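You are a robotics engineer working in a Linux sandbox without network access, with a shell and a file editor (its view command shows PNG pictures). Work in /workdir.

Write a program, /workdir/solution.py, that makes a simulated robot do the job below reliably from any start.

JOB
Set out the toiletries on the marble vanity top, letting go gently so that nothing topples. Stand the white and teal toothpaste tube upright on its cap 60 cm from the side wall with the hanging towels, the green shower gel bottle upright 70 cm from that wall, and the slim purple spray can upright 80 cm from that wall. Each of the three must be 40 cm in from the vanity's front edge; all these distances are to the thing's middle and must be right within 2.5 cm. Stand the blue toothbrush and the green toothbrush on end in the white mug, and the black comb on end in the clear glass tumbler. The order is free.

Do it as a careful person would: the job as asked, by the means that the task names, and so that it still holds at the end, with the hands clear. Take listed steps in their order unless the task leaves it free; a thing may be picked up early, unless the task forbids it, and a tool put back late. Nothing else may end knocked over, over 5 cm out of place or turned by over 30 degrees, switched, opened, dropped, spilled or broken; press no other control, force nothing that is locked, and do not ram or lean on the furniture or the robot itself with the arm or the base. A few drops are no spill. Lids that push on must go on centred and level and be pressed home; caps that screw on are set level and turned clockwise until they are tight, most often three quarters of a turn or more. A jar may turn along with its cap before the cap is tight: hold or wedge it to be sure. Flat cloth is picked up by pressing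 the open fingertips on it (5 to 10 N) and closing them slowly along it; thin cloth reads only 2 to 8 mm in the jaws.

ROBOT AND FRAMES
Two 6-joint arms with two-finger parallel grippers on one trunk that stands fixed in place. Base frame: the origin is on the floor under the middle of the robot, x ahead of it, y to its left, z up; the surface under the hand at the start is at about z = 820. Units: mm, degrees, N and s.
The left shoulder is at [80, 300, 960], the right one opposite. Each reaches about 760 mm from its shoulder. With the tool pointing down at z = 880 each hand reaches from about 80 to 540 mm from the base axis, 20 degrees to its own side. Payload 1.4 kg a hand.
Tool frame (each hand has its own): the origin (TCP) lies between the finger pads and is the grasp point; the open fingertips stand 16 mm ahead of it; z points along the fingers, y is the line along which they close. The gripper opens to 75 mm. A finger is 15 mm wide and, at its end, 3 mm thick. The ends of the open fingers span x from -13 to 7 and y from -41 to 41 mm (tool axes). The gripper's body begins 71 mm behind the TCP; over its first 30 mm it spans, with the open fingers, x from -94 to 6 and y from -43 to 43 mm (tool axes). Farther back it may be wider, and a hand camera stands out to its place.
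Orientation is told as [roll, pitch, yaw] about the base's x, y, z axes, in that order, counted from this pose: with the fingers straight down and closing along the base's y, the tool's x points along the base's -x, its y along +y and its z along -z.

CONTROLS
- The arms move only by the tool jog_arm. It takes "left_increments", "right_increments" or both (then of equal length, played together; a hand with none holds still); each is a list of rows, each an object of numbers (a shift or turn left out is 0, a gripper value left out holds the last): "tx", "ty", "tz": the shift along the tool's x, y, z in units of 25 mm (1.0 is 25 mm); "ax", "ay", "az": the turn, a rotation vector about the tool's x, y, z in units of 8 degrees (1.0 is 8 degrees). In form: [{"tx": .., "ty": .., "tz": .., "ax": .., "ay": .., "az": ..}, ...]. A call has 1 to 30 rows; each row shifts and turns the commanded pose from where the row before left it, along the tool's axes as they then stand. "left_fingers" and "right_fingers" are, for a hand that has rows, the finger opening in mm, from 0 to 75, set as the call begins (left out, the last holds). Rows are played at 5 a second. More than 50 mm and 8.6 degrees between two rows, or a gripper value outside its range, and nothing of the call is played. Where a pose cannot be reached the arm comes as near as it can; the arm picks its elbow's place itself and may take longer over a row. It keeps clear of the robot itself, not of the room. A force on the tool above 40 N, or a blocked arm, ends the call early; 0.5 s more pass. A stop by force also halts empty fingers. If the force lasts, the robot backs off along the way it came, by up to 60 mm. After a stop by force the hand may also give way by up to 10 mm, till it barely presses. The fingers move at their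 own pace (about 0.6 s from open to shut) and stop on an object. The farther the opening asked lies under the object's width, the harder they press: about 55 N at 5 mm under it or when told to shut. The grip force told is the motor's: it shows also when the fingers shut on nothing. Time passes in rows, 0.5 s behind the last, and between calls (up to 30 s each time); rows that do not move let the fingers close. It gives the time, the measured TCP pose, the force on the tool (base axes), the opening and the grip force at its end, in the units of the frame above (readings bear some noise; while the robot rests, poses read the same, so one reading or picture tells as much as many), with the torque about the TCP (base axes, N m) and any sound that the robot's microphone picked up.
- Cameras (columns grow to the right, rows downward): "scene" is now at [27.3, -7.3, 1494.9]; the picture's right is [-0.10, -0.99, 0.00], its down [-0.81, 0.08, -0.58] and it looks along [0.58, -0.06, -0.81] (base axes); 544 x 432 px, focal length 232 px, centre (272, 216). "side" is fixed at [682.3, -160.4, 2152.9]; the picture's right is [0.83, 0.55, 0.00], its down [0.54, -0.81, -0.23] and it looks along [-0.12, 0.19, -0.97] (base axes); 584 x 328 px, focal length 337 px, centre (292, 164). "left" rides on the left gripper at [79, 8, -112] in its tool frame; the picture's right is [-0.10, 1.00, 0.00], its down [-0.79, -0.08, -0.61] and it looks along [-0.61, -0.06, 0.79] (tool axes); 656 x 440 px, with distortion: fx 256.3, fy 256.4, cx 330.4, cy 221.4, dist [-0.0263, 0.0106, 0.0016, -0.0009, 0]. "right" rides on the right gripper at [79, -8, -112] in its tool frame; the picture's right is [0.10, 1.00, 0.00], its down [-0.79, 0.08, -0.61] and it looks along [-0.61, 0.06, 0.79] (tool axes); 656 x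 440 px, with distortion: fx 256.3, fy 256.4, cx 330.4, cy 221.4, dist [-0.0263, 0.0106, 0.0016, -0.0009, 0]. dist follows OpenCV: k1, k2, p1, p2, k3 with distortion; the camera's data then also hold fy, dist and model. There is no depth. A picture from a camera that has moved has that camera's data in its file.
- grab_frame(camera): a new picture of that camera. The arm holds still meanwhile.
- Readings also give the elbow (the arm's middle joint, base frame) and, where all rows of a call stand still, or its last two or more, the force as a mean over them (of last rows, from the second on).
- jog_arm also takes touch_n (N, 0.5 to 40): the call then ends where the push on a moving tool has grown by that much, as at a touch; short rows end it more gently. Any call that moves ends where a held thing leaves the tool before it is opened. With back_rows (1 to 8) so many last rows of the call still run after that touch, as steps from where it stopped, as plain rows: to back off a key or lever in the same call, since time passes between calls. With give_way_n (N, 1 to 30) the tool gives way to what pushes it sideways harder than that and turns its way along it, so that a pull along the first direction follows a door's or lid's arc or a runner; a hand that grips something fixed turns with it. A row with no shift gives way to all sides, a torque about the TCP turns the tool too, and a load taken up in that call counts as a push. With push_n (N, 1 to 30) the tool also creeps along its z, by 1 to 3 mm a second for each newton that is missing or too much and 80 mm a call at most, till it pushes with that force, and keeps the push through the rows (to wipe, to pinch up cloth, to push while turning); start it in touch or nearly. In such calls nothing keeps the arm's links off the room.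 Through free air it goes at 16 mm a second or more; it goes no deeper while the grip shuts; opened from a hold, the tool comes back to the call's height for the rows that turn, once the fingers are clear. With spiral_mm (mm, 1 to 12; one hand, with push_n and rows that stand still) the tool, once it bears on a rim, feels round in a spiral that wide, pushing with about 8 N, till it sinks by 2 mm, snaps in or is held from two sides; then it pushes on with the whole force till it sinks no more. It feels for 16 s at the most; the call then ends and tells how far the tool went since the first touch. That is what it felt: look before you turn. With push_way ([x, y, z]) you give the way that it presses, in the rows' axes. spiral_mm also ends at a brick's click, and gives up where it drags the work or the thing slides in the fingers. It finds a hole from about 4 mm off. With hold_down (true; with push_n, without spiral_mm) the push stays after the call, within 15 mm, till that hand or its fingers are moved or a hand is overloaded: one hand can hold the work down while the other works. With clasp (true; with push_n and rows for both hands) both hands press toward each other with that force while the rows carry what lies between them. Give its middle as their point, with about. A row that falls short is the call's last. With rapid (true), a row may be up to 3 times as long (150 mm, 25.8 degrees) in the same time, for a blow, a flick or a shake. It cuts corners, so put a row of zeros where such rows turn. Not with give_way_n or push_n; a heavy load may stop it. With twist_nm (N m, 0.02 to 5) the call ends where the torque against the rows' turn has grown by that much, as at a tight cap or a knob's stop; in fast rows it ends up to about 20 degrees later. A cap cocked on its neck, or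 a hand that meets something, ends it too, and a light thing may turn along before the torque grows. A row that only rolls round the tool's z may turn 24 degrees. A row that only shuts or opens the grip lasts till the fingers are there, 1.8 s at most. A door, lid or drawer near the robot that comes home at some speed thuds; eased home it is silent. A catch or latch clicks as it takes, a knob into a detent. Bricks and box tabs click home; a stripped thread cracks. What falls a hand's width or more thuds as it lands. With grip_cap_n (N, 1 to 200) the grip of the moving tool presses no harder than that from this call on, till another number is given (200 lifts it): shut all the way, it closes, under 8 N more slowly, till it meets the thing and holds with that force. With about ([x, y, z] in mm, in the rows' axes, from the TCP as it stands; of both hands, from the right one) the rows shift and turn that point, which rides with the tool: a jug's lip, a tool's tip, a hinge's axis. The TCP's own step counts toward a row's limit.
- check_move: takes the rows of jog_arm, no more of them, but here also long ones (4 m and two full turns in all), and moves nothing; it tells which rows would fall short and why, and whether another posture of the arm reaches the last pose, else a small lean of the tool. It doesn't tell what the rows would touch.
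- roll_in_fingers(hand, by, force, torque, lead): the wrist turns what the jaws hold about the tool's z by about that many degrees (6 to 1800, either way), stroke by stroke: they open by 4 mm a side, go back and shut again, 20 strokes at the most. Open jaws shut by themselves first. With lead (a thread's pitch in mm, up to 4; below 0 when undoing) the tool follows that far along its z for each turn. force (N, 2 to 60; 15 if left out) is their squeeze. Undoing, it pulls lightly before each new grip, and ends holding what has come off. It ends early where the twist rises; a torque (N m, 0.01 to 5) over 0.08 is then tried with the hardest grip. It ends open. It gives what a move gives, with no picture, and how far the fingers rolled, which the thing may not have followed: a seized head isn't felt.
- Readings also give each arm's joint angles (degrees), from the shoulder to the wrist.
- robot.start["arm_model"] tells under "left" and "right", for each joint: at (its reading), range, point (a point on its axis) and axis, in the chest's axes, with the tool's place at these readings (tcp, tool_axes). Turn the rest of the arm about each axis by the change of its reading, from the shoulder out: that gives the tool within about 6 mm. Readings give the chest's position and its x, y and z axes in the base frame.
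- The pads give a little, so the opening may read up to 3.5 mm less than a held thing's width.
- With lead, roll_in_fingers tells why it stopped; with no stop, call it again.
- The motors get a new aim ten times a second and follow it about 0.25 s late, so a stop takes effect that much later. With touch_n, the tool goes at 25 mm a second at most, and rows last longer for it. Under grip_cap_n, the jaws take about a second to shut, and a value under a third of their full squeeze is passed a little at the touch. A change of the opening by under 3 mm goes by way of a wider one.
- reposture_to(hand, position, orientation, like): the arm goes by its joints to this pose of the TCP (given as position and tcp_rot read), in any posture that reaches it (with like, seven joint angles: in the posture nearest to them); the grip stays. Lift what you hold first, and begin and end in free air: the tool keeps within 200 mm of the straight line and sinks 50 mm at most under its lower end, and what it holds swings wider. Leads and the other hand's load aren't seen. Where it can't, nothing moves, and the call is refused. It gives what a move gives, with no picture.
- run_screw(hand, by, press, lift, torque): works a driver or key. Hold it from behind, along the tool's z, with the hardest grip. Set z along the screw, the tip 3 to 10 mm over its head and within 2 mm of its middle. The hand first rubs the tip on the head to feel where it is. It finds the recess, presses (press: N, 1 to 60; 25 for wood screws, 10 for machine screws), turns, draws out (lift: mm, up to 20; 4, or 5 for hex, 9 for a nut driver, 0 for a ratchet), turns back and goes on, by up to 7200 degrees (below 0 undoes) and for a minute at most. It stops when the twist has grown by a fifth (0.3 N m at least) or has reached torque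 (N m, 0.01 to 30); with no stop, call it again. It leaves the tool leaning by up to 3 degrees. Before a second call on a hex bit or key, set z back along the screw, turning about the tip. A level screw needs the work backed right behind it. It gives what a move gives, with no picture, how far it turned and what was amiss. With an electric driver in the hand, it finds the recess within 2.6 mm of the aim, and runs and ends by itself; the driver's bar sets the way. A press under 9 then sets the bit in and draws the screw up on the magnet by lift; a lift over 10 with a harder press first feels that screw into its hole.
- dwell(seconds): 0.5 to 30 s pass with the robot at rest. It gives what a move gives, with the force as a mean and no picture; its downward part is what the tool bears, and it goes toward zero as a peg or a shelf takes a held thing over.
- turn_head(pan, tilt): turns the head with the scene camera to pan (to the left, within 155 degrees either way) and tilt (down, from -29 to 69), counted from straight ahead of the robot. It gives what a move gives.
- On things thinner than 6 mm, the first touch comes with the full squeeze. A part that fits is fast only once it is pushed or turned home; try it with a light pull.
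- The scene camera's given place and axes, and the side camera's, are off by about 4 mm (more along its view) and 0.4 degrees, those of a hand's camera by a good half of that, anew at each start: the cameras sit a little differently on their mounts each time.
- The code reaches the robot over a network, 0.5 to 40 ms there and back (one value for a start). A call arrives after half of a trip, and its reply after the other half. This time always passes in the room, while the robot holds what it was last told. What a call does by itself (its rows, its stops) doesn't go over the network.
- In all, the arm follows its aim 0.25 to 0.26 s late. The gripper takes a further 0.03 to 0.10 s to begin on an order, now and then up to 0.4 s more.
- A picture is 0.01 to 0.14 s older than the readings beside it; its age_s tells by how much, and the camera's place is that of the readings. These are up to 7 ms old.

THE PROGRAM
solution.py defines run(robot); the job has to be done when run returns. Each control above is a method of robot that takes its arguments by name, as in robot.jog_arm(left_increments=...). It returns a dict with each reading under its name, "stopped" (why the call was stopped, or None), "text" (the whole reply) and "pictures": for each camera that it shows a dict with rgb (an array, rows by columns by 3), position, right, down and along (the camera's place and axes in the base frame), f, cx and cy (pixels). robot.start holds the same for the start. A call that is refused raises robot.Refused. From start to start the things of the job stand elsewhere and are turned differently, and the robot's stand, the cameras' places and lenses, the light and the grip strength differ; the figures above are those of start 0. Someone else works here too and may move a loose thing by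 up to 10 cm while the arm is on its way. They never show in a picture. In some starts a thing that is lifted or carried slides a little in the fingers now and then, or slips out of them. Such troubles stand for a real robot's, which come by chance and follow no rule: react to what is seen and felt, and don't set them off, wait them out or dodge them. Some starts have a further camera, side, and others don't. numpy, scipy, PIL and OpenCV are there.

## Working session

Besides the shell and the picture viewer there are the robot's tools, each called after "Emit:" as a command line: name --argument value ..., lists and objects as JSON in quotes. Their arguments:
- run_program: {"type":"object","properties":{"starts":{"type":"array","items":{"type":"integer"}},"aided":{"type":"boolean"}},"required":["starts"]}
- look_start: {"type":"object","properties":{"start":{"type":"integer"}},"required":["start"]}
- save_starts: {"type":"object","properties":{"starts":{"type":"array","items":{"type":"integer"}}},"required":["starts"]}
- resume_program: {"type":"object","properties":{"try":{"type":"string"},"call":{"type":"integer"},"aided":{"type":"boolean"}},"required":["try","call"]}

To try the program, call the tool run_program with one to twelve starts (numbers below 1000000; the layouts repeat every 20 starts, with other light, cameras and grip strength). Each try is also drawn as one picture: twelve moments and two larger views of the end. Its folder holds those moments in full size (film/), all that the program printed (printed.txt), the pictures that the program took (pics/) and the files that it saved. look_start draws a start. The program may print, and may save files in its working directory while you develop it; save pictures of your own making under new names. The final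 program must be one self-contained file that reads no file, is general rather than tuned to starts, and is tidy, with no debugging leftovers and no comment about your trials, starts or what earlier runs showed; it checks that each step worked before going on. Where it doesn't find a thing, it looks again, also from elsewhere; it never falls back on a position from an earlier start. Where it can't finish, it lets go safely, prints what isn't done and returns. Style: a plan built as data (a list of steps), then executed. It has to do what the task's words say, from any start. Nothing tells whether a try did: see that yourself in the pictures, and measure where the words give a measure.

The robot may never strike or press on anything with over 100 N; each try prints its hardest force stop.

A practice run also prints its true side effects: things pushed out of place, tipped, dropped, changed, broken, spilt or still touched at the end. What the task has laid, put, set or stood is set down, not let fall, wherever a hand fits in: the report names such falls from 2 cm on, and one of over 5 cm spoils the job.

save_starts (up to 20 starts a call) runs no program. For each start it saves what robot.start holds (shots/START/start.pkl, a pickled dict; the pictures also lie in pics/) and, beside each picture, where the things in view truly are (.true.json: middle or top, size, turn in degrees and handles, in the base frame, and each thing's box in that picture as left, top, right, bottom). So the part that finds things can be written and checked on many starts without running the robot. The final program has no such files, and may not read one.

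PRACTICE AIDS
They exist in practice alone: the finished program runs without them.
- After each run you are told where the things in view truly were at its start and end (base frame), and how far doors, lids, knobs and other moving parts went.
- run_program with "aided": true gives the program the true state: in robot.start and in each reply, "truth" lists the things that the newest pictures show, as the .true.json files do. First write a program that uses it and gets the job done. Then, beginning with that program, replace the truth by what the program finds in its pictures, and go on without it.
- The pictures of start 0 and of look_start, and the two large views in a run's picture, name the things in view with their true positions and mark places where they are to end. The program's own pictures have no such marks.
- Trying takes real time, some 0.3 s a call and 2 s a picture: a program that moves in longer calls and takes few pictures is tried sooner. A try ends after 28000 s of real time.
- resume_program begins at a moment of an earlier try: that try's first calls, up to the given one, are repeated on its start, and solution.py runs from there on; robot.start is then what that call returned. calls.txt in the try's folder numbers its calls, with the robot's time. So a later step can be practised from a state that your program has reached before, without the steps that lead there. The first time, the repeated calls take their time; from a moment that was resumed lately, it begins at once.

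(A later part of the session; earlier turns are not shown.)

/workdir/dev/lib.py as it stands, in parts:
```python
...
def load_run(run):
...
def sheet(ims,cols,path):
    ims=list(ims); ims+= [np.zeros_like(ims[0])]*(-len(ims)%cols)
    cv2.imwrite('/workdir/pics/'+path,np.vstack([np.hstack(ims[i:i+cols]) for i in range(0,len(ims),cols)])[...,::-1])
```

```bash
cd /workdir; cat src/g_plan.py src/h_work.py
```

```text
# ---------------------------------------------------------------- planning

STANDOFF = 100.0        # from how far back the hand goes straight in
LIFT = 30.0
ENOUGH_ROOM = 24.0
LEAST_ROOM = 5.0


@dataclass
class Transfer:
    """One pick and place: the thing's pose before and after, and the tool's pose in the thing's frame."""
    thing: str
    arm: Arm
    start: np.ndarray
    grip: np.ndarray
    goal: np.ndarray
    cup: str
    merit: float


def standoff_from(pose):
    return STANDOFF if stands(pose) else STANDOFF / 2


def width_between_fingers(name, grip):
    shape = SHAPES[name]
    half_width, half_depth = shape.section(grip[..., 2, 3])
    across, through = np.abs(grip[..., 0, 1]) * half_width, np.abs(grip[..., 1, 1]) * half_depth
    return 2 * (across + through if shape.boxy else np.hypot(across, through))


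def opening_for(name, grip, cup=None):
    """How far the fingers open round a thing; over a cup there is little room."""
    return min(float(np.max(width_between_fingers(name, grip))) + (16 if cup else 32), FULLY_OPEN)


def grips_on(name, pose):
    """Ways to hold a thing, with the camera toward its foot, and a penalty for each."""
    shape = SHAPES[name]
    if stands(pose):
        height, dip, heading = grid(shape.grips, (8, 14, 22, 32), np.arange(0, 360, 7.5))
        grips = shift(z=height) @ pointing(heading, dip)
        askew = np.abs(wrapped(heading, 90)) * (shape.half[0] > 1.1 * shape.half[1])
        width = width_between_fingers(name, grips)
        fits = (askew <= 15) & (width < 55)
        return grips[fits], (0.35 * askew + 0.1 * width)[fits]
    height, dip, cant = grid(shape.grips, np.arange(-24, 25, 8), [0] if shape.boxy else np.arange(-24, 25, 8))
    above_top = pose[2, 3] + pose[2, 2] * height - TOP
    grips = shift(z=height) @ pointing(bearing(-pose[2, :3]) + cant, dip) @ shift(z=np.minimum(above_top - FINGERTIP, 0))
    return grips, 0.2 * np.abs(dip) + 0.4 * np.abs(cant)


def headings_toward(arm, place, grip):
    """Turns of an upright thing about its axis with which the arm may hold it at a place."""
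    return arm.swing_to(place) + np.arange(-48, 49, 8) - bearing(grip[:3, 2])


def goals_at(place):
    """Stands a thing at a place, turned in any way."""
    return lambda arm, grip: shift(*place) @ turn("z", headings_toward(arm, place, grip))


def goals_in(name, cup, pose):
    """Stands a thing on a cup's floor, leaning nearly on the rim so that it has no way to fall."""
    floor = place_of(pose) + SHAPES[cup].floor * UP
    depth, inside = SHAPES[cup].height - SHAPES[cup].floor, SHAPES[cup].half[0] - 4
    toward, aside = grid(np.radians([0, -50, 50, -95, 95, 180]), (0, -17, 17))
    way = np.stack([21 * np.cos(toward), 21 * np.sin(toward) - aside, np.full_like(aside, depth)], -1)
    axis = np.cross(UP, way / np.linalg.norm(way, axis=1, keepdims=True))
    leaning = shift(y=aside) @ twist(np.degrees(axis))

    def goals(arm, grip):
        poses = leaning @ turn("z", -bearing(grip[:3, 2]))
        sides = carry(poses, surface_of(name, 10))
        out = np.hypot(sides[..., 0], sides[..., 1]) + 7 * (sides[..., 2] < 15)
        fits = (np.where(sides[..., 2] < depth, out, 0).max(1) < inside - 3) & (lean_of(poses) > 8)
        headings = arm.swing_to(floor) + np.arange(-75, 76, 15)
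        return (shift(*floor) @ turn("z", headings)[:, None] @ poses[fits]).reshape(-1, 4, 4)
    return goals


def goals_for(world, step):
    return goals_in(step.thing, step.cup, world.things[step.cup]) if step.cup else goals_at(world.spot(step))


def height_to_clear(cup):
    return SHAPES[cup].height - SHAPES[cup].floor + 22 if cup else LIFT


def wrist_strain(arm, tools):
    return 0.03 * np.abs(arm.joints_for(tools)[..., 4:]).sum(-1)


class Planner:
    """Chooses the order of the steps, and the arm, the grip and the goal pose for each."""

    def __init__(self, arms):
        self.arms = arms

    def room_along(self, world, arm, ways, opening, **options):
        """The least clearance along each way, less a penalty where joints near their ends."""
        ways = np.stack(ways, -3)
        others = [link for other in self.arms if other is not arm for link in other.links(other.rest)]
        room = world.clearance(arm, ways.reshape(-1, 4, 4), opening, others=others, **options)
        leeway = arm.leeway(ways).min(-1)
        return np.minimum(room.reshape(ways.shape[:-2]).min(-1), 5 + 2 * leeway)

    def room_to_take(self, world, arm, name, pose, grips):
        tools = pose @ grips
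        ways = [tools @ shift(z=-back) for back in np.linspace(0, standoff_from(pose), 5)] + [moved(tools, LIFT * UP)]
        meeting = (name,) if stands(pose) else (name, "top")
        return self.room_along(world, arm, ways, opening_for(name, grips), meeting=meeting)

    def room_to_put(self, world, arm, name, grip, goals, cup):
        tools = goals @ grip
        down = [moved(tools, height * UP) for height in np.linspace(0, height_to_clear(cup), 4 if cup else 2)]
        away = [tools @ shift(z=-back) for back in np.linspace(0, STANDOFF, 4)]
        width, rest = width_between_fingers(name, grip), world.without(name)
        return np.minimum(self.room_along(rest, arm, down, width, held=(name, inverse(grip)), meeting=("top", cup)),
                          self.room_along(rest, arm, away, opening_for(name, grip, cup), meeting=("top", cup)))

    def best_goal(self, world, arm, name, grip, goals, cup):
        """The goal pose with the most room and the straightest wrist, and its merit."""
        room = self.room_to_put(world, arm, name, grip, goals, cup)
        merit = np.where(room < LEAST_ROOM, -np.inf, np.minimum(room, ENOUGH_ROOM) - wrist_strain(arm, goals @ grip))
        if cup:
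            merit -= 0.2 * np.linalg.norm(place_of(goals)[:, :2] - place_of(world.things[cup])[:2], axis=1)
        return goals[merit.argmax()], merit.max()

    def transfers(self, world, name, goals, cup=None):
        """Ways to bring a thing to one of the goals, the best first."""
        starts = [world.things[name]]
        if SHAPES[name].either_end:
            starts.append(starts[0] @ shift(z=SHAPES[name].height) @ turn("x", 180))
        found = []
        for arm, start in itertools.product(self.arms, starts):
            grips, penalty = grips_on(name, start)
            room = self.room_to_take(world, arm, name, start, grips)
            merit = np.minimum(room, ENOUGH_ROOM) - penalty - wrist_strain(arm, start @ grips)
            kinds, enough = set(), len(found) + 4
            for i in np.argsort(-merit):
                kind = (round(grips[i, 2, 3], -1), round(grips[i, 2, 2], 2))
                if room[i] >= LEAST_ROOM and kind not in kinds and len(found) < enough:
                    kinds.add(kind)
                    goal, more = self.best_goal(world, arm, name, grips[i], goals(arm, grips[i]), cup)
                    if np.isfinite(more):
                        both = min(merit[i], more) + 0.3 * (merit[i] + more)
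                        found.append(Transfer(name, arm, start, grips[i], goal, cup, both))
        return sorted(found, key=lambda transfer: -transfer.merit)

    def order(self, world, steps):
        """The transfers for as many of the steps as can be done directly, in the roomiest order."""
        steps = [step for step in steps if not step.cup] or steps
        best = {frozenset(): (np.inf, [], world)}
        for count in range(len(steps)):
            for done, (worst, plan, now) in [item for item in best.items() if len(item[0]) == count]:
                for step in steps:
                    if step in done:
                        continue
                    for transfer in self.transfers(now, step.thing, goals_for(now, step), step.cup)[:1]:
                        merit = min(worst, transfer.merit)
                        if merit > best.get(done | {step}, (-np.inf,))[0] + 0.5:
                            best[done | {step}] = merit, plan + [transfer], now.with_thing(step.thing, transfer.goal)
        return max(best.values(), key=lambda entry: (len(entry[1]), entry[0]))[1]

    def detour(self, world, steps):
        """A transfer that sets a thing aside, or lays it the other way, so that a step can be done."""
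        for step in steps:
            pose = world.things[step.thing]
            for goals in self.places_aside(world, step.thing, pose):
                for transfer in self.transfers(world, step.thing, goals)[:1]:
                    after = world.with_thing(step.thing, transfer.goal)
                    if any(self.transfers(after, s.thing, goals_for(after, s), s.cup) for s in steps):
                        return transfer
        return None

    @staticmethod
    def places_aside(world, name, pose):
        x, y = grid(world.front + np.array([70, 140, 210]), np.arange(-300, 601, 75))
        places = np.stack([x, y, np.full_like(x, TOP)], -1)
        gaps = [gap_to_thing(places + 15 * UP, other, at) for other, at in world.without(name).things.items()]
        places = places[np.min(gaps, 0) > 75]
        middle = middle_of(name, pose)
        for place in sorted(places, key=lambda place: np.linalg.norm(place - middle))[:12]:
            if SHAPES[name].stands:
                yield goals_at(place)
            else:
                for angle in (60, -60, 120, -120):
                    goal = shift(*place[:2], middle[2]) @ turn("z", angle) @ moved(pose, -middle)
                    yield lambda arm, grip, goal=goal: goal[None]


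# ---------------------------------------------------------------- doing the job

WALL_LOOKS = [(55, 35), (35, 40)]               # the head's pan and tilt
TOP_LOOKS = [(25, 48), (-22, 50), (3, 48)]
MOST_TRANSFERS = 30


class Worker:
    """Does the job's steps one by one, and checks each."""

    def __init__(self, robot):
        self.arms = [Arm(robot, "left"), Arm(robot, "right")]
        self.eyes = Eyes(robot, self.arms)
        self.planner = Planner(self.arms)
        self.world = None

    # -------- getting to know the place

    def get_bearings(self):
        """Parks the arms, calibrates them and the head, and measures the vanity. Gives the views taken."""
        views = [self.eyes.from_head(*look) for look in WALL_LOOKS]
        for arm in self.arms:
            arm.follow([moved(arm.pose, 95 * UP), arm.rest])
        views += [self.eyes.from_head(*look) for look in TOP_LOOKS]
        self.eyes.head_error = calibrate_head(views)
        self.measure_vanity(views)
        for arm in self.arms:
            s = arm.sign
            tour = [shift(270, 210 * s, 1050) @ pointing(-25 * s, 74), shift(330, 210 * s, 1110) @ pointing(-40 * s, 35),
                    shift(380, 330 * s, 1140) @ pointing(0, 15)]
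            if s > 0:
                beside_wall = shift(self.world.front + 60, self.world.left_wall - 300, 1080)
                tour += [beside_wall @ pointing(55, 48), moved(beside_wall, (-100, 0, 0)) @ pointing(50, 60)]
            own = []
            for pose in tour + [arm.rest]:
                arm.follow([pose])
                own.append(self.eyes.from_hand(arm))
            calibrate_arm(arm, own)
            views += own
        self.measure_vanity(views)
        return views

    def measure_vanity(self, views):
        front = find_edge(views, 0, 1, (150, 550), (-400, 600))
        if front is None:
            raise Trouble("the vanity's front edge is not to be seen")
        left = find_edge(views, 1, -1, (650, 1300), (front + 30, front + 600))
        right = find_edge(views, 1, 1, (-1000, -450), (front + 20, front + 400))
        if left is None:
            raise Trouble("the wall with the towels is not to be seen")
        self.world = World(front, left, -480 if right is None else right)

    # -------- moving

    def travel(self, arm, target, held=None):
        """Goes to a pose by a clear way; held is the name of what the hand carries, and the grip on it."""
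        others = [link for other in self.arms if other is not arm for link in other.links(other.pose)]
        load = held and (held[0], inverse(held[1]))
        upright = bool(held) and lean_of(arm.pose @ load[1]) < 15 and lean_of(target @ load[1]) < 5
        path = find_path(self.world, arm, arm.pose, target, arm.opening, load, upright, others)
        if path is None:
            raise Trouble(f"no clear way for the {arm.side} arm")
        arm.follow(path, 24 if held else 36)

    def park(self, *arms):
        for arm in arms:
            if distance(arm.pose, arm.rest) > 40:
                self.travel(arm, arm.rest)

    def take(self, move):
        """Grasps a thing and lifts it. Gives the grip, or None if the thing is not where it was."""
        arm, name = move.arm, move.thing
        back = shift(z=-standoff_from(move.start))
        arm.set_fingers(opening_for(name, move.grip))
        self.travel(arm, move.start @ move.grip @ back)
        arm.settle(move.start @ move.grip @ back, within=6)
        pose = self.look_again(arm, name, move.start)
        if distance(pose @ move.grip, move.start @ move.grip) > 18:
            return None
        tool = pose @ move.grip
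        if stands(pose):
            arm.settle(tool @ shift(z=-60), within=3)
            arm.settle(tool)
        else:
            arm.settle(moved(tool, 14 * UP))
            if not arm.feel_down(17 if tool[2, 3] > TOP + FINGERTIP + 3 else 32):
                pass
        arm.set_fingers(0, SHAPES[name].force, rows=7)
        grip = inverse(pose) @ arm.pose
        grip = grip @ shift(y=(inverse(grip) @ shift(z=grip[2, 3]))[1, 3])
        self.check_grip(arm, name, grip)
        arm.relax()
        arm.follow([moved(arm.pose, (LIFT + 12) * UP)], pace=8)
        self.check_grip(arm, name, grip)
        return grip

    @staticmethod
    def check_grip(arm, name, grip):
        width = width_between_fingers(name, grip)
        if not max(0.5 * width - 3, 1.0) < arm.opening < width + 14:
            raise Trouble(f"the fingers stand at {arm.opening:.0f} mm on the {name}, which is {width:.0f} mm wide")

    def put(self, move, grip):
        """Carries a held thing to its goal, sets it down and lets go."""
        arm, name, goal = move.arm, move.thing, move.goal
        clear = height_to_clear(move.cup) * UP
        self.travel(arm, moved(goal, clear) @ grip, (name, grip))
        self.check_grip(arm, name, grip)
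        grip = self.look_in_hand(arm, name, grip)
        if move.cup:
            before = self.world.things[move.cup]
            goal = moved(goal, place_of(self.look_again(arm, move.cup, before)) - place_of(before))
        arm.settle(moved(goal, clear) @ grip, within=3)
        arm.settle(moved(goal, 12 * UP) @ grip, pace=8)
        if not arm.feel_down(35):
            raise Trouble(f"the {name} meets nothing to stand on")
        self.check_grip(arm, name, grip)
        self.let_go(arm, name, grip, move.cup)

    def let_go(self, arm, name, grip, cup=None):
        pose = arm.pose @ inverse(grip)
        arm.relax()
        arm.set_fingers(arm.opening + 6, SHAPES[name].force, rows=3)
        arm.set_fingers(opening_for(name, grip, cup), rows=3)
        self.world = self.world.with_thing(name, pose)
        arm.settle(arm.pose @ shift(z=-standoff_from(pose)), within=15)
        self.look_again(arm, name, pose)

    def carry_out(self, move):
        self.park(*(arm for arm in self.arms if arm is not move.arm))
        grip = self.take(move)
        if grip is not None:
            self.put(move, grip)

    # -------- the job

    def is_done(self, step):
        pose = self.world.things.get(step.thing)
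        if pose is None or not stands(pose):
            return False
        if step.cup:
            return step.cup in self.world.things and np.hypot(*(place_of(pose) - place_of(self.world.things[step.cup]))[:2]) < 40
        return np.abs(place_of(pose) - self.world.spot(step))[:2].max() < 0.6 * TOLERANCE

    def work_through(self, steps):
        for _ in range(MOST_TRANSFERS):
            left = [step for step in steps if not self.is_done(step)]
            if not left:
                return
            plan = self.planner.order(self.world, left) or [self.planner.detour(self.world, left)]
            if plan[0] is None:
                return
            self.carry_out(plan[0])


def run(robot):
    worker = Worker(robot)
    worker.survey(worker.get_bearings())
    worker.work_through(JOB)
    worker.park(*worker.arms)
```

```bash
cd /workdir; cat src/d_calib.py; for f in aided log truthlib lib build t_find t_plan surveyonly; do echo "#### $f"; cat dev/$f.py; done; cat dev/par.sh; ls runs; ls runs/006_start20 runs/006_start20/*|head -80
```

```text
# ---------------------------------------------------------------- measuring the robot and the room

JOINT_SPREAD = np.array([0.6, 0.35, 0.45, 1.5, 2.0, 3.0])    # likely errors of the joints' readings
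MOUNT_SPREAD = 0.25                                           # likely error of a camera's mount


def square_up(views, poses_with, spread):
    """The errors that best align the views' straight edges with the room's three axes.

    poses_with gives the views' camera poses for a vector of errors; spread is each error's likely size.
    """
    edges = [view.straight_edges() for view in views]
    owner = np.concatenate([np.full(len(length), i) for i, (_, length) in enumerate(edges)])
    normals, length = (np.concatenate(part) for part in zip(*edges))

    def misfit(errors, slack):
        skew = np.einsum("nij,nj->ni", poses_with(errors)[owner, :3, :3], normals)
        skew = skew[np.arange(len(skew)), np.abs(skew).argmin(1)] / np.hypot(slack, 0.3 / length)
        return np.concatenate([np.sign(skew) * np.sqrt(np.log1p(skew**2) * np.minimum(length, 200) / 100), errors / spread])

    errors = np.zeros(len(spread))
    for slack in (0.04, 0.015, 0.005, 0.002):
        errors = least_squares(misfit, errors, args=(slack,), x_scale=spread, xtol=1e-4).x
    return errors


def calibrate_arm(arm, views):
    tools = np.array([view.read_pose for view in views]) @ inverse(arm.mount)

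    def poses_with(errors):
        arm.set_errors(errors[:6], SAG + errors[6])
        arm.mount_error = twist(errors[7:])
        return arm.true_from_read(tools) @ arm.mount @ arm.mount_error

    errors = square_up(views, poses_with, np.r_[JOINT_SPREAD, 0.02, [MOUNT_SPREAD] * 3])
    for view, pose in zip(views, poses_with(errors)):
        view.pose = pose


def calibrate_head(views):
    """The turn of the head camera on its mount."""
    read = np.array([view.read_pose for view in views])
    error = twist(square_up(views, lambda errors: read @ twist(errors), np.full(3, 2 * MOUNT_SPREAD)))
    for view in views:
        view.pose = view.read_pose @ error
    return error


def find_edge(views, axis, inward, between, along):
    """Where the bright top ends, across the given base axis; None where no view shows it.

    inward is the sign of the way from the edge onto the top. The edge is sought between two values,
    over the stretch along it.
    """
    across = np.arange(*between, 1.0)
    stations = np.linspace(*along, 40)
    points = np.full((len(across), len(stations), 3), TOP)
    points[..., axis], points[..., 1 - axis] = across[:, None], stations
    found = []
    for view in views:
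        pixels, depth = view.project(points)
        way = view.project(points + inward * np.eye(3)[axis])[0] - pixels
        edge = view.project(points + np.eye(3)[1 - axis])[0] - pixels
        normal = edge[..., ::-1] * (1, -1) / (np.linalg.norm(edge, axis=-1, keepdims=True) + 1e-9)
        scale = (normal * way).sum(-1)
        normal *= np.sign(scale)[..., None]
        grey = cv2.GaussianBlur(view.rgb.mean(2, dtype=np.float32), (0, 0), 0.7)
        inner, outer, top = (view.sample(grey, pixels + reach * normal) for reach in (1.2, -1.2, 4))
        seen = (view.sample(view.free, pixels) > 0.99) & (depth > 50)
        step = np.where(seen & (top > 0.7 * np.percentile(grey, 95)), np.clip((inner - outer) / (top + 1), -0.4, 0.4), 0)
        strength = step.sum(1) / np.maximum(seen.sum(1), 15)
        best = strength.argmax()
        if strength[best] > 0.06:
            peak = (strength > 0.8 * strength[best]) & (np.abs(across - across[best]) < 20)
            place = across[peak].mean()
            slope = abs(place - view.pose[axis, 3]) / (view.pose[2, 3] - TOP)
            error = np.hypot(4 * np.hypot(1, slope), 1.0 / np.abs(scale[best, seen[best]]).mean())
            found.append((place, error**-2))
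    if not found:
        return None
    places, weights = np.transpose(found)
    agree = np.abs(places[:, None] - places) < 25
    chosen = agree[(agree @ np.sqrt(weights)).argmax()]
    return np.average(places[chosen], weights=weights[chosen])


#### aided
def _survey(self, views):
    truth = {}
    for s in SHOTS[-len(views):]:
        truth.update({(t["name"], str(t.get("centre"))): t for t in s["truth"]})
    truth = list(truth.values())
    say("room error", np.array([self.world.front, self.world.left_wall, self.world.right_wall]) - true_room(truth), [(a.offsets, round(a.sag, 3)) for a in self.arms])
    self.world.things.update(true_things(truth))
    self.world.things["basin"] = shift(self.world.front + 430, self.world.left_wall - 1140, TOP)


def _show(name):
    return [(t["centre"], t["yaw"], t["tilt"], t["foot_top_z"]) + tuple(t[k] for k in t if k not in ("name", "centre", "yaw", "tilt", "foot_top_z", "size", "box")) for t in STATE["truth"] if TRUE_NAMES.get(t["name"], "?") in name]


def _look_again(self, arm, name, guess):
    STATE["tag"], STATE["extra"] = "again " + name, guess
    self.eyes.from_hand(arm)
    shown = _show(name)
    if not shown:
        self.eyes.from_head(5, 50)
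    say("   look", name, middle_of(name, guess), _show(name))
    found = [p for n, p in true_things(STATE["truth"]).items() if n.split()[-1] == name.split()[-1]]
    pose = min(found, key=lambda p: np.linalg.norm(middle_of(name, p) - middle_of(name, guess)))
    if not SHAPES[name].stands and stands(guess):
        pose = guess
    elif stands(guess):
        pose = moved(guess, place_of(pose) - place_of(guess))
    elif pose[:3, 2] @ guess[:3, 2] < 0 and SHAPES[name].either_end:
        pose = pose @ shift(z=SHAPES[name].height) @ turn("x", 180)
    self.world = self.world.with_thing(name, pose)
    return pose


def _look_in_hand(self, arm, name, grip):
    STATE["tag"], STATE["extra"] = "hand " + name, arm.pose @ inverse(grip)
    self.eyes.from_hand(arm)
    say("   inhand", name, middle_of(name, STATE["extra"]), "lean %.0f" % lean_of(STATE["extra"]), _show(name), arm.opening)
    return grip


Worker.survey, Worker.look_again, Worker.look_in_hand = _survey, _look_again, _look_in_hand
#### log
import pickle, time, traceback
np.set_printoptions(precision=1, suppress=True, linewidth=200)
LOG, SHOTS, STATE = open("log.txt", "w"), [], {"truth": [], "tag": "", "t": 0}


def say(*a):
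    print("%6.1f" % STATE["t"], *a, file=LOG, flush=True)


class Proxy:
    def __init__(self, robot):
        self._r, self.start, self.Refused = robot, robot.start, robot.Refused

    def __getattr__(self, name):
        def call(**kw):
            r = getattr(self._r, name)(**kw)
            STATE["t"] = r.get("t", STATE["t"])
            STATE["n"] = STATE.get("n", 0) + 1
            if name == "grab_frame":
                STATE["truth"] = r.get("truth", [])
            odd = {k: v for k, v in r.items() if any(w in k for w in ("sound", "heard", "reach")) or (k == "stopped" and v)}
            if odd:
                say("   !!", name, odd)
            if name == "jog_arm" and not odd and any(w in r["text"] for w in ("thud", "click", "slip", "left the")):
                say("   !!text", r["text"][-300:])
            return r
        return call


def spy(cls, name, after):
    old = getattr(cls, name)

    def new(self, *a, **k):
        out = old(self, *a, **k)
        after(self, out, *a, **k)
        return out
    setattr(cls, name, new)


def keep_view(self, view, *a):
    w = STATE.get("worker")
    SHOTS.append(dict(view=view, truth=STATE["truth"], tag=STATE["tag"], t=STATE["t"], n=STATE["n"], world=w.world and dict(w.world.__dict__),
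                      tools=[(a.pose, a.opening) for a in self.arms], extra=STATE.get("extra")))


spy(Eyes, "from_hand", keep_view)
spy(Eyes, "from_head", keep_view)
spy(Arm, "feel_down", lambda s, out, far: say("   feel", out, place_of(s.pose), "lag", place_of(s.read_pose()) - place_of(s.aim)))
spy(Arm, "set_fingers", lambda s, out, *a, **k: say("   fingers", np.round(a, 0), s.opening))
spy(Arm, "settle", lambda s, out, t, **k: say("   settle", place_of(t), "miss", place_of(s.pose) - place_of(t), turn_between(t, s.pose)) if distance(s.pose, t) > k.get("within", 2) else None)
_carry_out = Worker.carry_out


def carry_out(self, m):
    a, b = m.start @ m.grip, m.goal @ m.grip
    say("MOVE call", STATE["n"], m.thing, m.arm.side, "merit %.0f" % m.merit, place_of(a), "%d/%d" % (bearing(a[:3, 2]), lean_of(a) - 90), "->", place_of(b), "%d/%d" % (bearing(b[:3, 2]), lean_of(b) - 90), m.cup)
    return _carry_out(self, m)


Worker.carry_out = carry_out
_init = Worker.__init__


def init(self, robot):
    STATE["worker"] = self
    _init(self, robot)


Worker.__init__ = init
_run = run


def run(robot):
    t0 = time.time()
    try:
        _run(Proxy(robot))
    except Exception:
        say(traceback.format_exc())
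        print(traceback.format_exc()[-400:])
    w = STATE["worker"]
    say("END real %.0f s" % (time.time() - t0), "calls", STATE["n"])
    out = []
    for s in SHOTS:
        v = s.pop("view")
        s.update(png=cv2.imencode(".png", v.rgb)[1], free=np.packbits(v.free > 0.5), focal=v.focal, centre=v.centre, pose=v.pose, read_pose=v.read_pose, arm=v.arm and v.arm.side)
        out.append(s)
    arms = [dict(offsets=a.offsets, sag=a.sag, mount=a.mount, mount_error=a.mount_error) for a in w.arms]
    pickle.dump(dict(shots=out, arms=arms, start={k: v for k, v in robot.start.items() if k != "pictures"}), open("log.pkl", "wb"))
#### truthlib
TRUE_NAMES = {"toothpaste tube": "toothpaste tube", "shower gel bottle": "shower gel", "hair spray can": "spray can",
              "comb": "comb", "mug": "mug", "tumbler": "tumbler", "nail brush": "nail brush", "toothbrush": "toothbrush"}


def true_things(truth):
    out, brushes = {}, []
    for t in truth:
        n = TRUE_NAMES.get(t["name"])
        if not n:
            continue
        c, yaw = np.array(t["centre"], float), t["yaw"]
        if n in ("toothbrush", "comb"):
            L = t["size"][0]
            if abs(t.get("tilt", 0)) > 20 and t["foot_top_z"][1] > 880:
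                pose = shift(c[0], c[1], t["foot_top_z"][0])
            else:
                pose = shift(c[0], c[1], TOP + (5 if n == "toothbrush" else 2)) @ turn("z", yaw) @ turn("y", 90) @ turn("z", 90) @ shift(z=-L / 2)
            if n == "toothbrush":
                brushes.append(pose)
            else:
                out[n] = pose
        else:
            if n == "mug":
                c[:2] -= 18.5 * np.array([np.cos(np.radians(yaw)), np.sin(np.radians(yaw))])
            out[n] = shift(c[0], c[1], t["foot_top_z"][0]) @ turn("z", yaw)
    brushes.sort(key=lambda p: middle_of("green toothbrush", p)[0])
    out.update(zip(("green toothbrush", "blue toothbrush"), brushes))
    return out


def true_room(truth):
    top = [t for t in truth if t["name"] == "vanity top"][0]["top"]
    return top[0] - 480, top[1] + 470, top[1] + 470 - 1550
#### lib
import sys,pickle,time,json,glob; sys.path.insert(0,'/workdir/dev')
from sol import *
exec(open('/workdir/dev/truthlib.py').read())
np.set_printoptions(precision=1,suppress=True,linewidth=200)
class R: pass
def load_run(run):
    d=pickle.load(open(glob.glob(f'/workdir/runs/{run}*/log.pkl')[0],'rb'))
    r=R(); r.start=pickle.load(open('/workdir/shots/0/start.pkl','rb')); arms={}
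    for h,a in zip(('left','right'),d['arms']):
        arms[h]=Arm(r,h); arms[h].__dict__.update(a); arms[h].set_errors(a['offsets'],a['sag'])
    for s in d['shots']:
        rgb=cv2.imdecode(s['png'],1); P=s['read_pose']
        v=View(dict(rgb=rgb,f=s['focal'][0],fy=s['focal'][1],cx=s['centre'][0]+.5,cy=s['centre'][1]+.5,position=P[:3,3],right=P[:3,0],down=P[:3,1],along=P[:3,2]),arms.get(s['arm']))
        v.pose=s['pose'] if not v.arm else v.arm.true_from_read(P@inverse(v.arm.mount))@v.arm.mount@v.arm.mount_error; v.free=np.unpackbits(s['free'])[:rgb.shape[0]*rgb.shape[1]].reshape(rgb.shape[:2]).astype(np.float32); s['view']=v
    return d['shots'],arms,d
def draw(v,things,z=1,im=None,col=(255,0,0)):
    if im is None: im=cv2.resize(v.rgb,None,fx=z,fy=z,interpolation=cv2.INTER_CUBIC)
    for n,p in things.items():
        sh=SHAPES[n]; t=np.linspace(0,2*np.pi,40); m=np.zeros(im.shape[:2],np.uint8); rings=[]
        for h,a,b in sh.profile:
            c,s=np.cos(t),np.sin(t)
            if sh.boxy: c,s=np.sign(c)*abs(c)**.4,np.sign(s)*abs(s)**.4
            px,dep=v.project(carry(p,np.stack([a*c,b*s,h+0*t],-1))); rings.append(((px+.5)*z-.5,dep))
        if min(d.min() for _,d in rings)<10: continue
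        for a,b in zip(rings,rings[1:]): cv2.fillConvexPoly(m,cv2.convexHull(np.vstack([a[0],b[0]]).round().astype(np.int32)),1)
        cs,_=cv2.findContours(m,cv2.RETR_EXTERNAL,cv2.CHAIN_APPROX_NONE)
        for c in cs:
            for q in c[::3,0]: im[q[1],q[0]]=col
    return im
def crop(v,name,pose,size=300,things=None,col=(255,0,0),more=None):
    px,_=v.project(carry(pose,surface_of(name))); c=(px.min(0)+px.max(0))/2; half=min(max((px.max(0)-px.min(0)).max()/2*1.25,20),230); z=size/2/half
    w=View.__new__(View); w.__dict__.update(v.__dict__); M=np.array([[z,0,size/2-z*c[0]],[0,z,size/2-z*c[1]]])
    w.rgb=cv2.warpAffine(v.rgb,M,(size,size),flags=cv2.INTER_CUBIC); w.focal=v.focal*z; w.centre=M[:,:2]@v.centre+M[:,2]
    im=draw(w,{name:pose} if things is None else things,col=col)
    if more: im=draw(w,more,im=im,col=(0,255,255))
    return np.ascontiguousarray(im[::-1,::-1] if v.arm else im)
def sheet(ims,cols,path):
    ims=list(ims); ims+= [np.zeros_like(ims[0])]*(-len(ims)%cols)
    cv2.imwrite('/workdir/pics/'+path,np.vstack([np.hstack(ims[i:i+cols]) for i in range(0,len(ims),cols)])[...,::-1])
#### build
import glob,sys
parts=sorted(glob.glob('/workdir/src/*.py'))
text=''.join(open(p).read().rstrip('\n')+'\n\n\n' for p in parts).rstrip('\n')+'\n'
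open('/workdir/dev/sol.py','w').write(text)
if len(sys.argv)>1:
    hook=''.join('\n\n'+open('/workdir/dev/'+h+'.py').read() for h in sys.argv[1:] if h!='final')
    open('/workdir/solution.py','w').write(text+hook)
print(len(text.splitlines()),'lines')
#### t_find
from lib import *
import os
sel=eval(os.environ.get('SEL','(2,3,4,5,6,10,11,12,14)'))
for run in sys.argv[1:]:
    S,arms,d=load_run(run); truth=list({(t['name'],str(t.get('centre'))):t for s in S for t in s['truth']}.values())
    Xf,Yl,Yr=true_room(truth); T=true_things(truth); T['basin']=shift(Xf+430,Yl-1140,TOP); V=[S[i]['view'] for i in sel]
    found={}; line=run[-2:]; t0=time.time()
    for n in SHAPES:
        sights=[Sight(v,found) for v in V]
        F=search_top(sights,n,(Xf+10,Yr+30),(Xf+600,Yl-30))
        if not F: line+=' | %s NONE'%n[:3]; continue
        f=F[0]; found[n]=f.pose
        ref=[T[n]] if 'toothb' not in n else [T['green toothbrush'],T['blue toothbrush']]
        e=min((middle_of(n,f.pose)-middle_of(n,r) for r in ref),key=np.linalg.norm)
        far=[g for g in F if np.linalg.norm(middle_of(n,g.pose)-middle_of(n,f.pose))>40]
        line+=' | %s %d,%d %.1f/%.1f %.1f'%(n[:3],round(e[0]),round(e[1]),f.score,f.seen,far[0].score if far else 0)
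    print(line,'t%.0f'%(time.time()-t0),flush=True)
#### t_plan
import sys,pickle,time,json,glob; sys.path.insert(0,'/workdir/dev')
from sol import *
exec(open('/workdir/dev/truthlib.py').read())
np.set_printoptions(precision=1,suppress=True,linewidth=200)
class R: pass
def load(s):
    r=R(); r.start=pickle.load(open(f'/workdir/shots/{s}/start.pkl','rb'))
    truth={}
    for f in glob.glob(f'/workdir/shots/{s}/pics/*.true.json'):
        for t in (lambda j: j["things"] if isinstance(j,dict) else j)(json.load(open(f))): truth[t['name'],str(t.get('centre'))]=t
    truth=list(truth.values()); w=World(*true_room(truth),true_things(truth))
    w.things['basin']=shift(w.front+430,w.left_wall-1140,TOP)
    return r,w
if __name__=='__main__':
  for s in map(int,sys.argv[1:]):
    r,w=load(s); arms=[Arm(r,h) for h in ('left','right')]; P=Planner(arms); t=time.time()
    plan=P.order(w,JOB); w2=w
    for T in plan: w2=w2.with_thing(T.thing,T.goal)
    t1=time.time(); plan+=P.order(w2,JOB[3:]); print('==',s,len(plan),round(time.time()-t),end='')
    for T in plan[-3:]:
        a=T.start@T.grip; b=T.goal@T.grip
        print(' ',T.thing[:3],T.arm.side[0],round(T.merit),'h%d'%T.grip[2,3],'%d/%d>%d/%d'%(bearing(a[:3,2]),round(lean_of(a)-90),bearing(b[:3,2]),round(lean_of(b)-90)),end=';')
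        w=w.with_thing(T.thing,T.goal)
    print()
#### surveyonly
_pic = Eyes.picture


def _picture(self, camera):
    before = [a.read_pose() for a in self.arms]
    p = _pic(self, camera)
    say(camera, p.get("age_s"), [(round(float(distance(b, a.read_pose())), 1), round(float(np.linalg.norm(turn_between(b, a.read_pose()))), 1)) for a, b in zip(self.arms, before)])
    return p


Eyes.picture = _picture
Worker.work_through = lambda self, steps: None
#!/bin/bash
# usage: par.sh script args...  (splits args over two processes)
s=$1; shift; n=$#; h=$(( (n+1)/2 ))
OMP_NUM_THREADS=1 OPENBLAS_NUM_THREADS=1 python $s "${@:1:$h}" > /tmp/a.txt 2>&1 &
OMP_NUM_THREADS=1 OPENBLAS_NUM_THREADS=1 python $s "${@:$((h+1))}" > /tmp/b.txt 2>&1; wait; cat /tmp/a.txt /tmp/b.txt
002_start0
003_start0
003_start12
003_start4
004_start2
005_start0
006_start20
006_start23
007_start21
007_start25
007_start26
007_start27
007_start28
007_start31
007_start33
007_start34
runs/006_start20/calls.txt
runs/006_start20/film.png
runs/006_start20/log.pkl
runs/006_start20/log.txt
runs/006_start20/printed.txt
runs/006_start20/solution.py

runs/006_start20:
calls.txt
film
film.png
log.pkl
log.txt
pics
printed.txt
solution.py

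runs/006_start20/film:
00_0s.png
01_9s.png
02_25s.png
03_48s.png
04_64s.png
05_83s.png
06_97s.png
07_114s.png
08_135s.png
09_168s.png
10_199s.png
11_232s.png

runs/006_start20/pics:
000_left.json
000_left.png
000_right.json
000_right.png
000_scene.json
000_scene.png
000_side.json
000_side.png
005_scene.json
005_scene.png
007_scene.json
007_scene.png
009_scene.json
009_scene.png
011_left.json
011_left.png
013_left.json
013_left.png
016_left.json
016_left.png
018_left.json
018_left.png
020_left.json
020_left.png
023_left.json
023_left.png
025_right.json
025_right.png
028_right.json
028_right.png
030_right.json
030_right.png
032_right.json
032_right.png
036_left.json
036_left.png
047_left.json
047_left.png
062_left.json
062_left.png
067_left.json
067_left.png
080_left.json
080_left.png
103_left.json
103_left.png
106_left.json
106_left.png
```

View /workdir/start0/pics/000_scene.png

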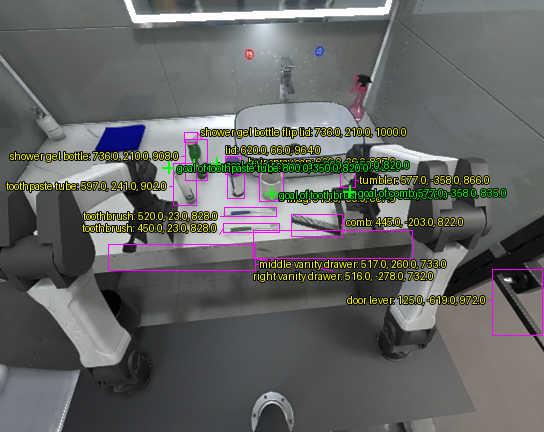

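View /workdir/runs/006_start20/film.png

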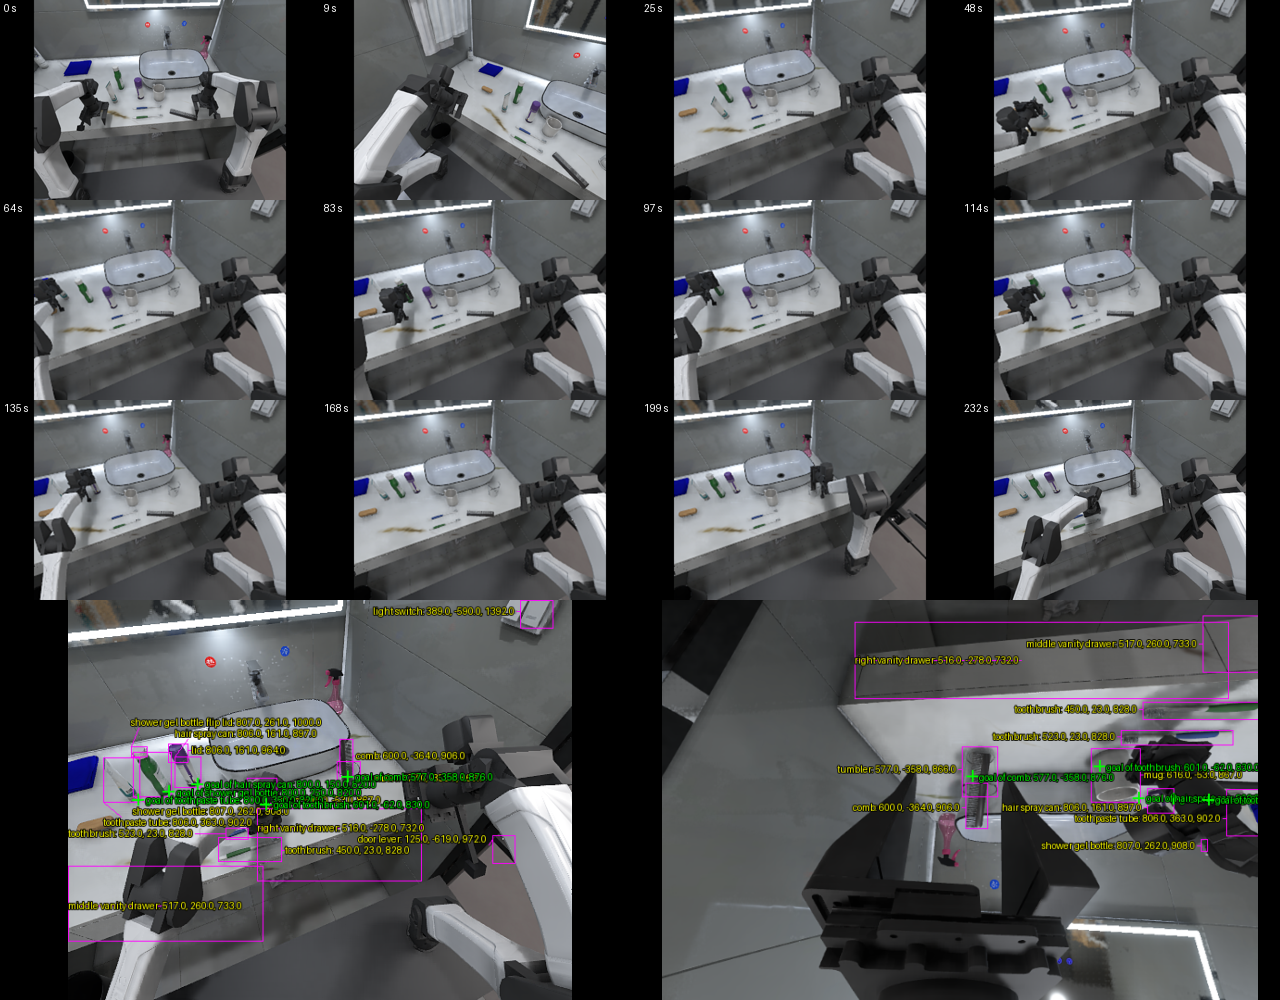

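```bash
cd /workdir; cut -c1-260 runs/006_start20/log.txt | head -90; cat runs/006_start20/printed.txt | head -30
```

```text
  35.1 room error [ 3.9 12.  -3.9] [(array([-1.2, -0.1, -0.1, -1.7,  3.4, -0.4]), np.float64(0.047)), (array([ 0.7, -0.1, -0.1, -1.2, -1.7,  3.7]), np.float64(0.079))]
  35.1 MOVE call 28 toothpaste tube left merit 36 [597. 241. 932.] -16/8 -> [803.9 362.  932. ] 4/8 None
  41.1    fingers [49.] 48.9
  43.9    look toothpaste tube [597.  241.  902.5] [([597.0, 241.0, 902.0], 164.0, 0, [820.0, 985.0])]
  52.3    fingers [ 0 18] 18.0
  59.2    inhand toothpaste tube [797.5 358.9 919.8] lean 3 [([797.0, 358.0, 920.0], -176.0, 3, [836.0, 1004.0])] 18.0
  66.7    feel True [805.3 363.2 929.9] lag [-2.8 -2.1 -2.9]
  68.9    fingers [24. 18.] 24.2
  70.6    fingers [50.] 49.7
  73.3    look toothpaste tube [805.2 363.2 902.7] [([806.0, 363.0, 902.0], -175.0, 0, [820.0, 985.0])]
  73.3 MOVE call 52 shower gel left merit 33 [736. 210. 935.] 0/8 -> [803.9 262.  935. ] -2/8 None
  76.7    fingers [73.] 72.9
  79.4    look shower gel [736. 210. 912.] [([736.0, 210.0, 908.0], 0.0, 0, [820.0, 995.0])]
  90.1    fingers [ 0 30] 41.0
  94.9    inhand shower gel [793.8 260.5 914.3] lean 5 [([793.0, 259.0, 909.0], -2.0, 4, [819.0, 999.0])] 41.0
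  99.7    settle [802.8 262.  961.5] miss [-0.3  1.  -3.9] [-0.   0.4  0.1]
 108.2    feel True [802.9 262.2 932.9] lag [ -6.2   0.3 -22.1]
 110.4    fingers [47. 30.] 46.9
 111.7    fingers [73.] 72.9
 114.4    look shower gel [804.1 262.1 913.4] [([807.0, 262.0, 908.0], -3.0, 0, [820.0, 995.0])]
 114.4 MOVE call 86 spray can left merit 24 [620.  66. 932.] -48/8 -> [803.9 162.  932. ] -10/8 None
 116.9    fingers [75.] 72.9
 119.2    look spray can [620.  66. 903.] [([620.0, 66.0, 897.0], 64.0, 0, [820.0, 974.0])]
 128.2    fingers [ 0. 25.] 47.5
 135.1    inhand spray can [797.9 159.7 923. ] lean 2 [([796.0, 159.0, 898.0], 105.0, 2, [820.0, 976.0])] 47.3
 142.4    settle [804.1 161.9 942.3] miss [-0.1  0.7  6.2] [-0.2  0.   0.1]
 146.8    feel True [806.2 162.6 947. ] lag [ 4.2 -2.6 42.7]
 150.8    fingers [53. 25.] 52.8
 152.1    fingers [75.] 74.5
 154.9    look spray can [807.  162.5 919.7] [([806.0, 161.0, 897.0], 106.0, 0, [820.0, 974.0])]
 154.9 MOVE call 116 comb right merit 37 [ 456.2 -177.9  836. ] 133/90 -> [ 593.3 -359.8  949.7] -6/15 tumbler
 169.1    fingers [72.] 71.9
 172.5    look comb [ 445. -203.  822.] [([445.0, -203.0, 822.0], 66.0, 0, [820.0, 824.0])]
 177.4    settle [ 456.2 -177.9  850. ] miss [-1.2 -0.3 -2.5] [-0.3  0.3 -0.1]
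 183.2    feel True [ 459.5 -176.4  830.7] lag [ 2.7 -0.1 10.2]
 186.8    fingers [ 0. 25.] 39.0
 194.7    inhand comb [ 600.2 -358.1 1022.9] lean 15 [([601.0, -360.0, 1026.0], -5.0, 75, [941.0, 1111.0])] 39.0
 194.7    look tumbler [ 577. -358.  866.] [([577.0, -358.0, 866.0], -27.0, 0, [820.0, 912.0])]
 202.3    feel True [ 601.3 -361.6  944.6] lag [2.3 1.3 7.3]
 204.5    fingers [45. 25.] 44.8
 205.8    fingers [56.] 55.8
 208.6    look comb [ 601.7 -361.6  914.2] [([600.0, -364.0, 906.0], -13.0, 56, [832.0, 980.0])]
 208.6 MOVE call 151 blue toothbrush left merit 16 [515.5   6.  835. ] 0/66 -> [593.7 -82.2 938.6] -33/8 mug
 216.6    fingers [40.] 39.5
 220.6    look blue toothbrush [520.  23. 825.] [([520.0, 23.0, 828.0], -90.0, 0, [820.0, 837.0], [[520.0, 61.0, 824.0]]), ([450.0, 23.0, 828.0], -90.0, 0, [820.0, 837.0], [[450.0, 61.0, 824.0]])]
 228.2    feel True [514.9   6.  842.3] lag [-1.8 -0.7  3.2]
 231.9    fingers [ 0. 25.] 0.0
 231.9 Traceback (most recent call last):
  File "solution.py", line 1170, in run
    _run(Proxy(robot))
    ~~~~^^^^^^^^^^^^^^
  File "solution.py", line 1056, in run
    worker.work_through(JOB)
    ~~~~~~~~~~~~~~~~~~~^^^^^
  File "solution.py", line 1050, in work_through
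    self.carry_out(plan[0])
    ~~~~~~~~~~~~~~^^^^^^^^^
  File "solution.py", line 1151, in carry_out
    return _carry_out(self, m)
  File "solution.py", line 1028, in carry_out
    grip = self.take(move)
  File "solution.py", line 988, in take
    self.check_grip(arm, name, grip)
    ~~~~~~~~~~~~~~~^^^^^^^^^^^^^^^^^
  File "solution.py", line 998, in check_grip
    raise Trouble(f"the fingers stand at {arm.opening:.0f} mm on the {name}, which is {width:.0f} mm wide")
<run_path>.Trouble: the fingers stand at 0 mm on the blue toothbrush, which is 8 mm wide

 231.9 END real 331 s calls 165
8, in carry_out
    grip = self.take(move)
  File "solution.py", line 988, in take
    self.check_grip(arm, name, grip)
    ~~~~~~~~~~~~~~~^^^^^^^^^^^^^^^^^
  File "solution.py", line 998, in check_grip
    raise Trouble(f"the fingers stand at {arm.opening:.0f} mm on the {name}, which is {width:.0f} mm wide")
<run_path>.Trouble: the fingers stand at 0 mm on the blue toothbrush, which is 8 mm wide
```

```bash
cd /workdir; python dev/build.py; cat > dev/t_tmp.py <<'E'
from lib import *
ims=[]
for run in ('006_start20','006_start23'):
    S,arms,d=load_run(run)
    for s in S[15:]:
        if s['view'].arm:
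            im=cv2.resize(s['view'].rgb[::-1,::-1],None,fx=.6,fy=.6,interpolation=cv2.INTER_AREA).copy()
            cv2.putText(im,s['tag'],(5,15),0,.5,(255,255,0),1); ims.append(im)
print(len(ims)); sheet(ims[:16],4,'a.png')
E
cd dev; python t_tmp.py
```

```text
1310 lines
12
```

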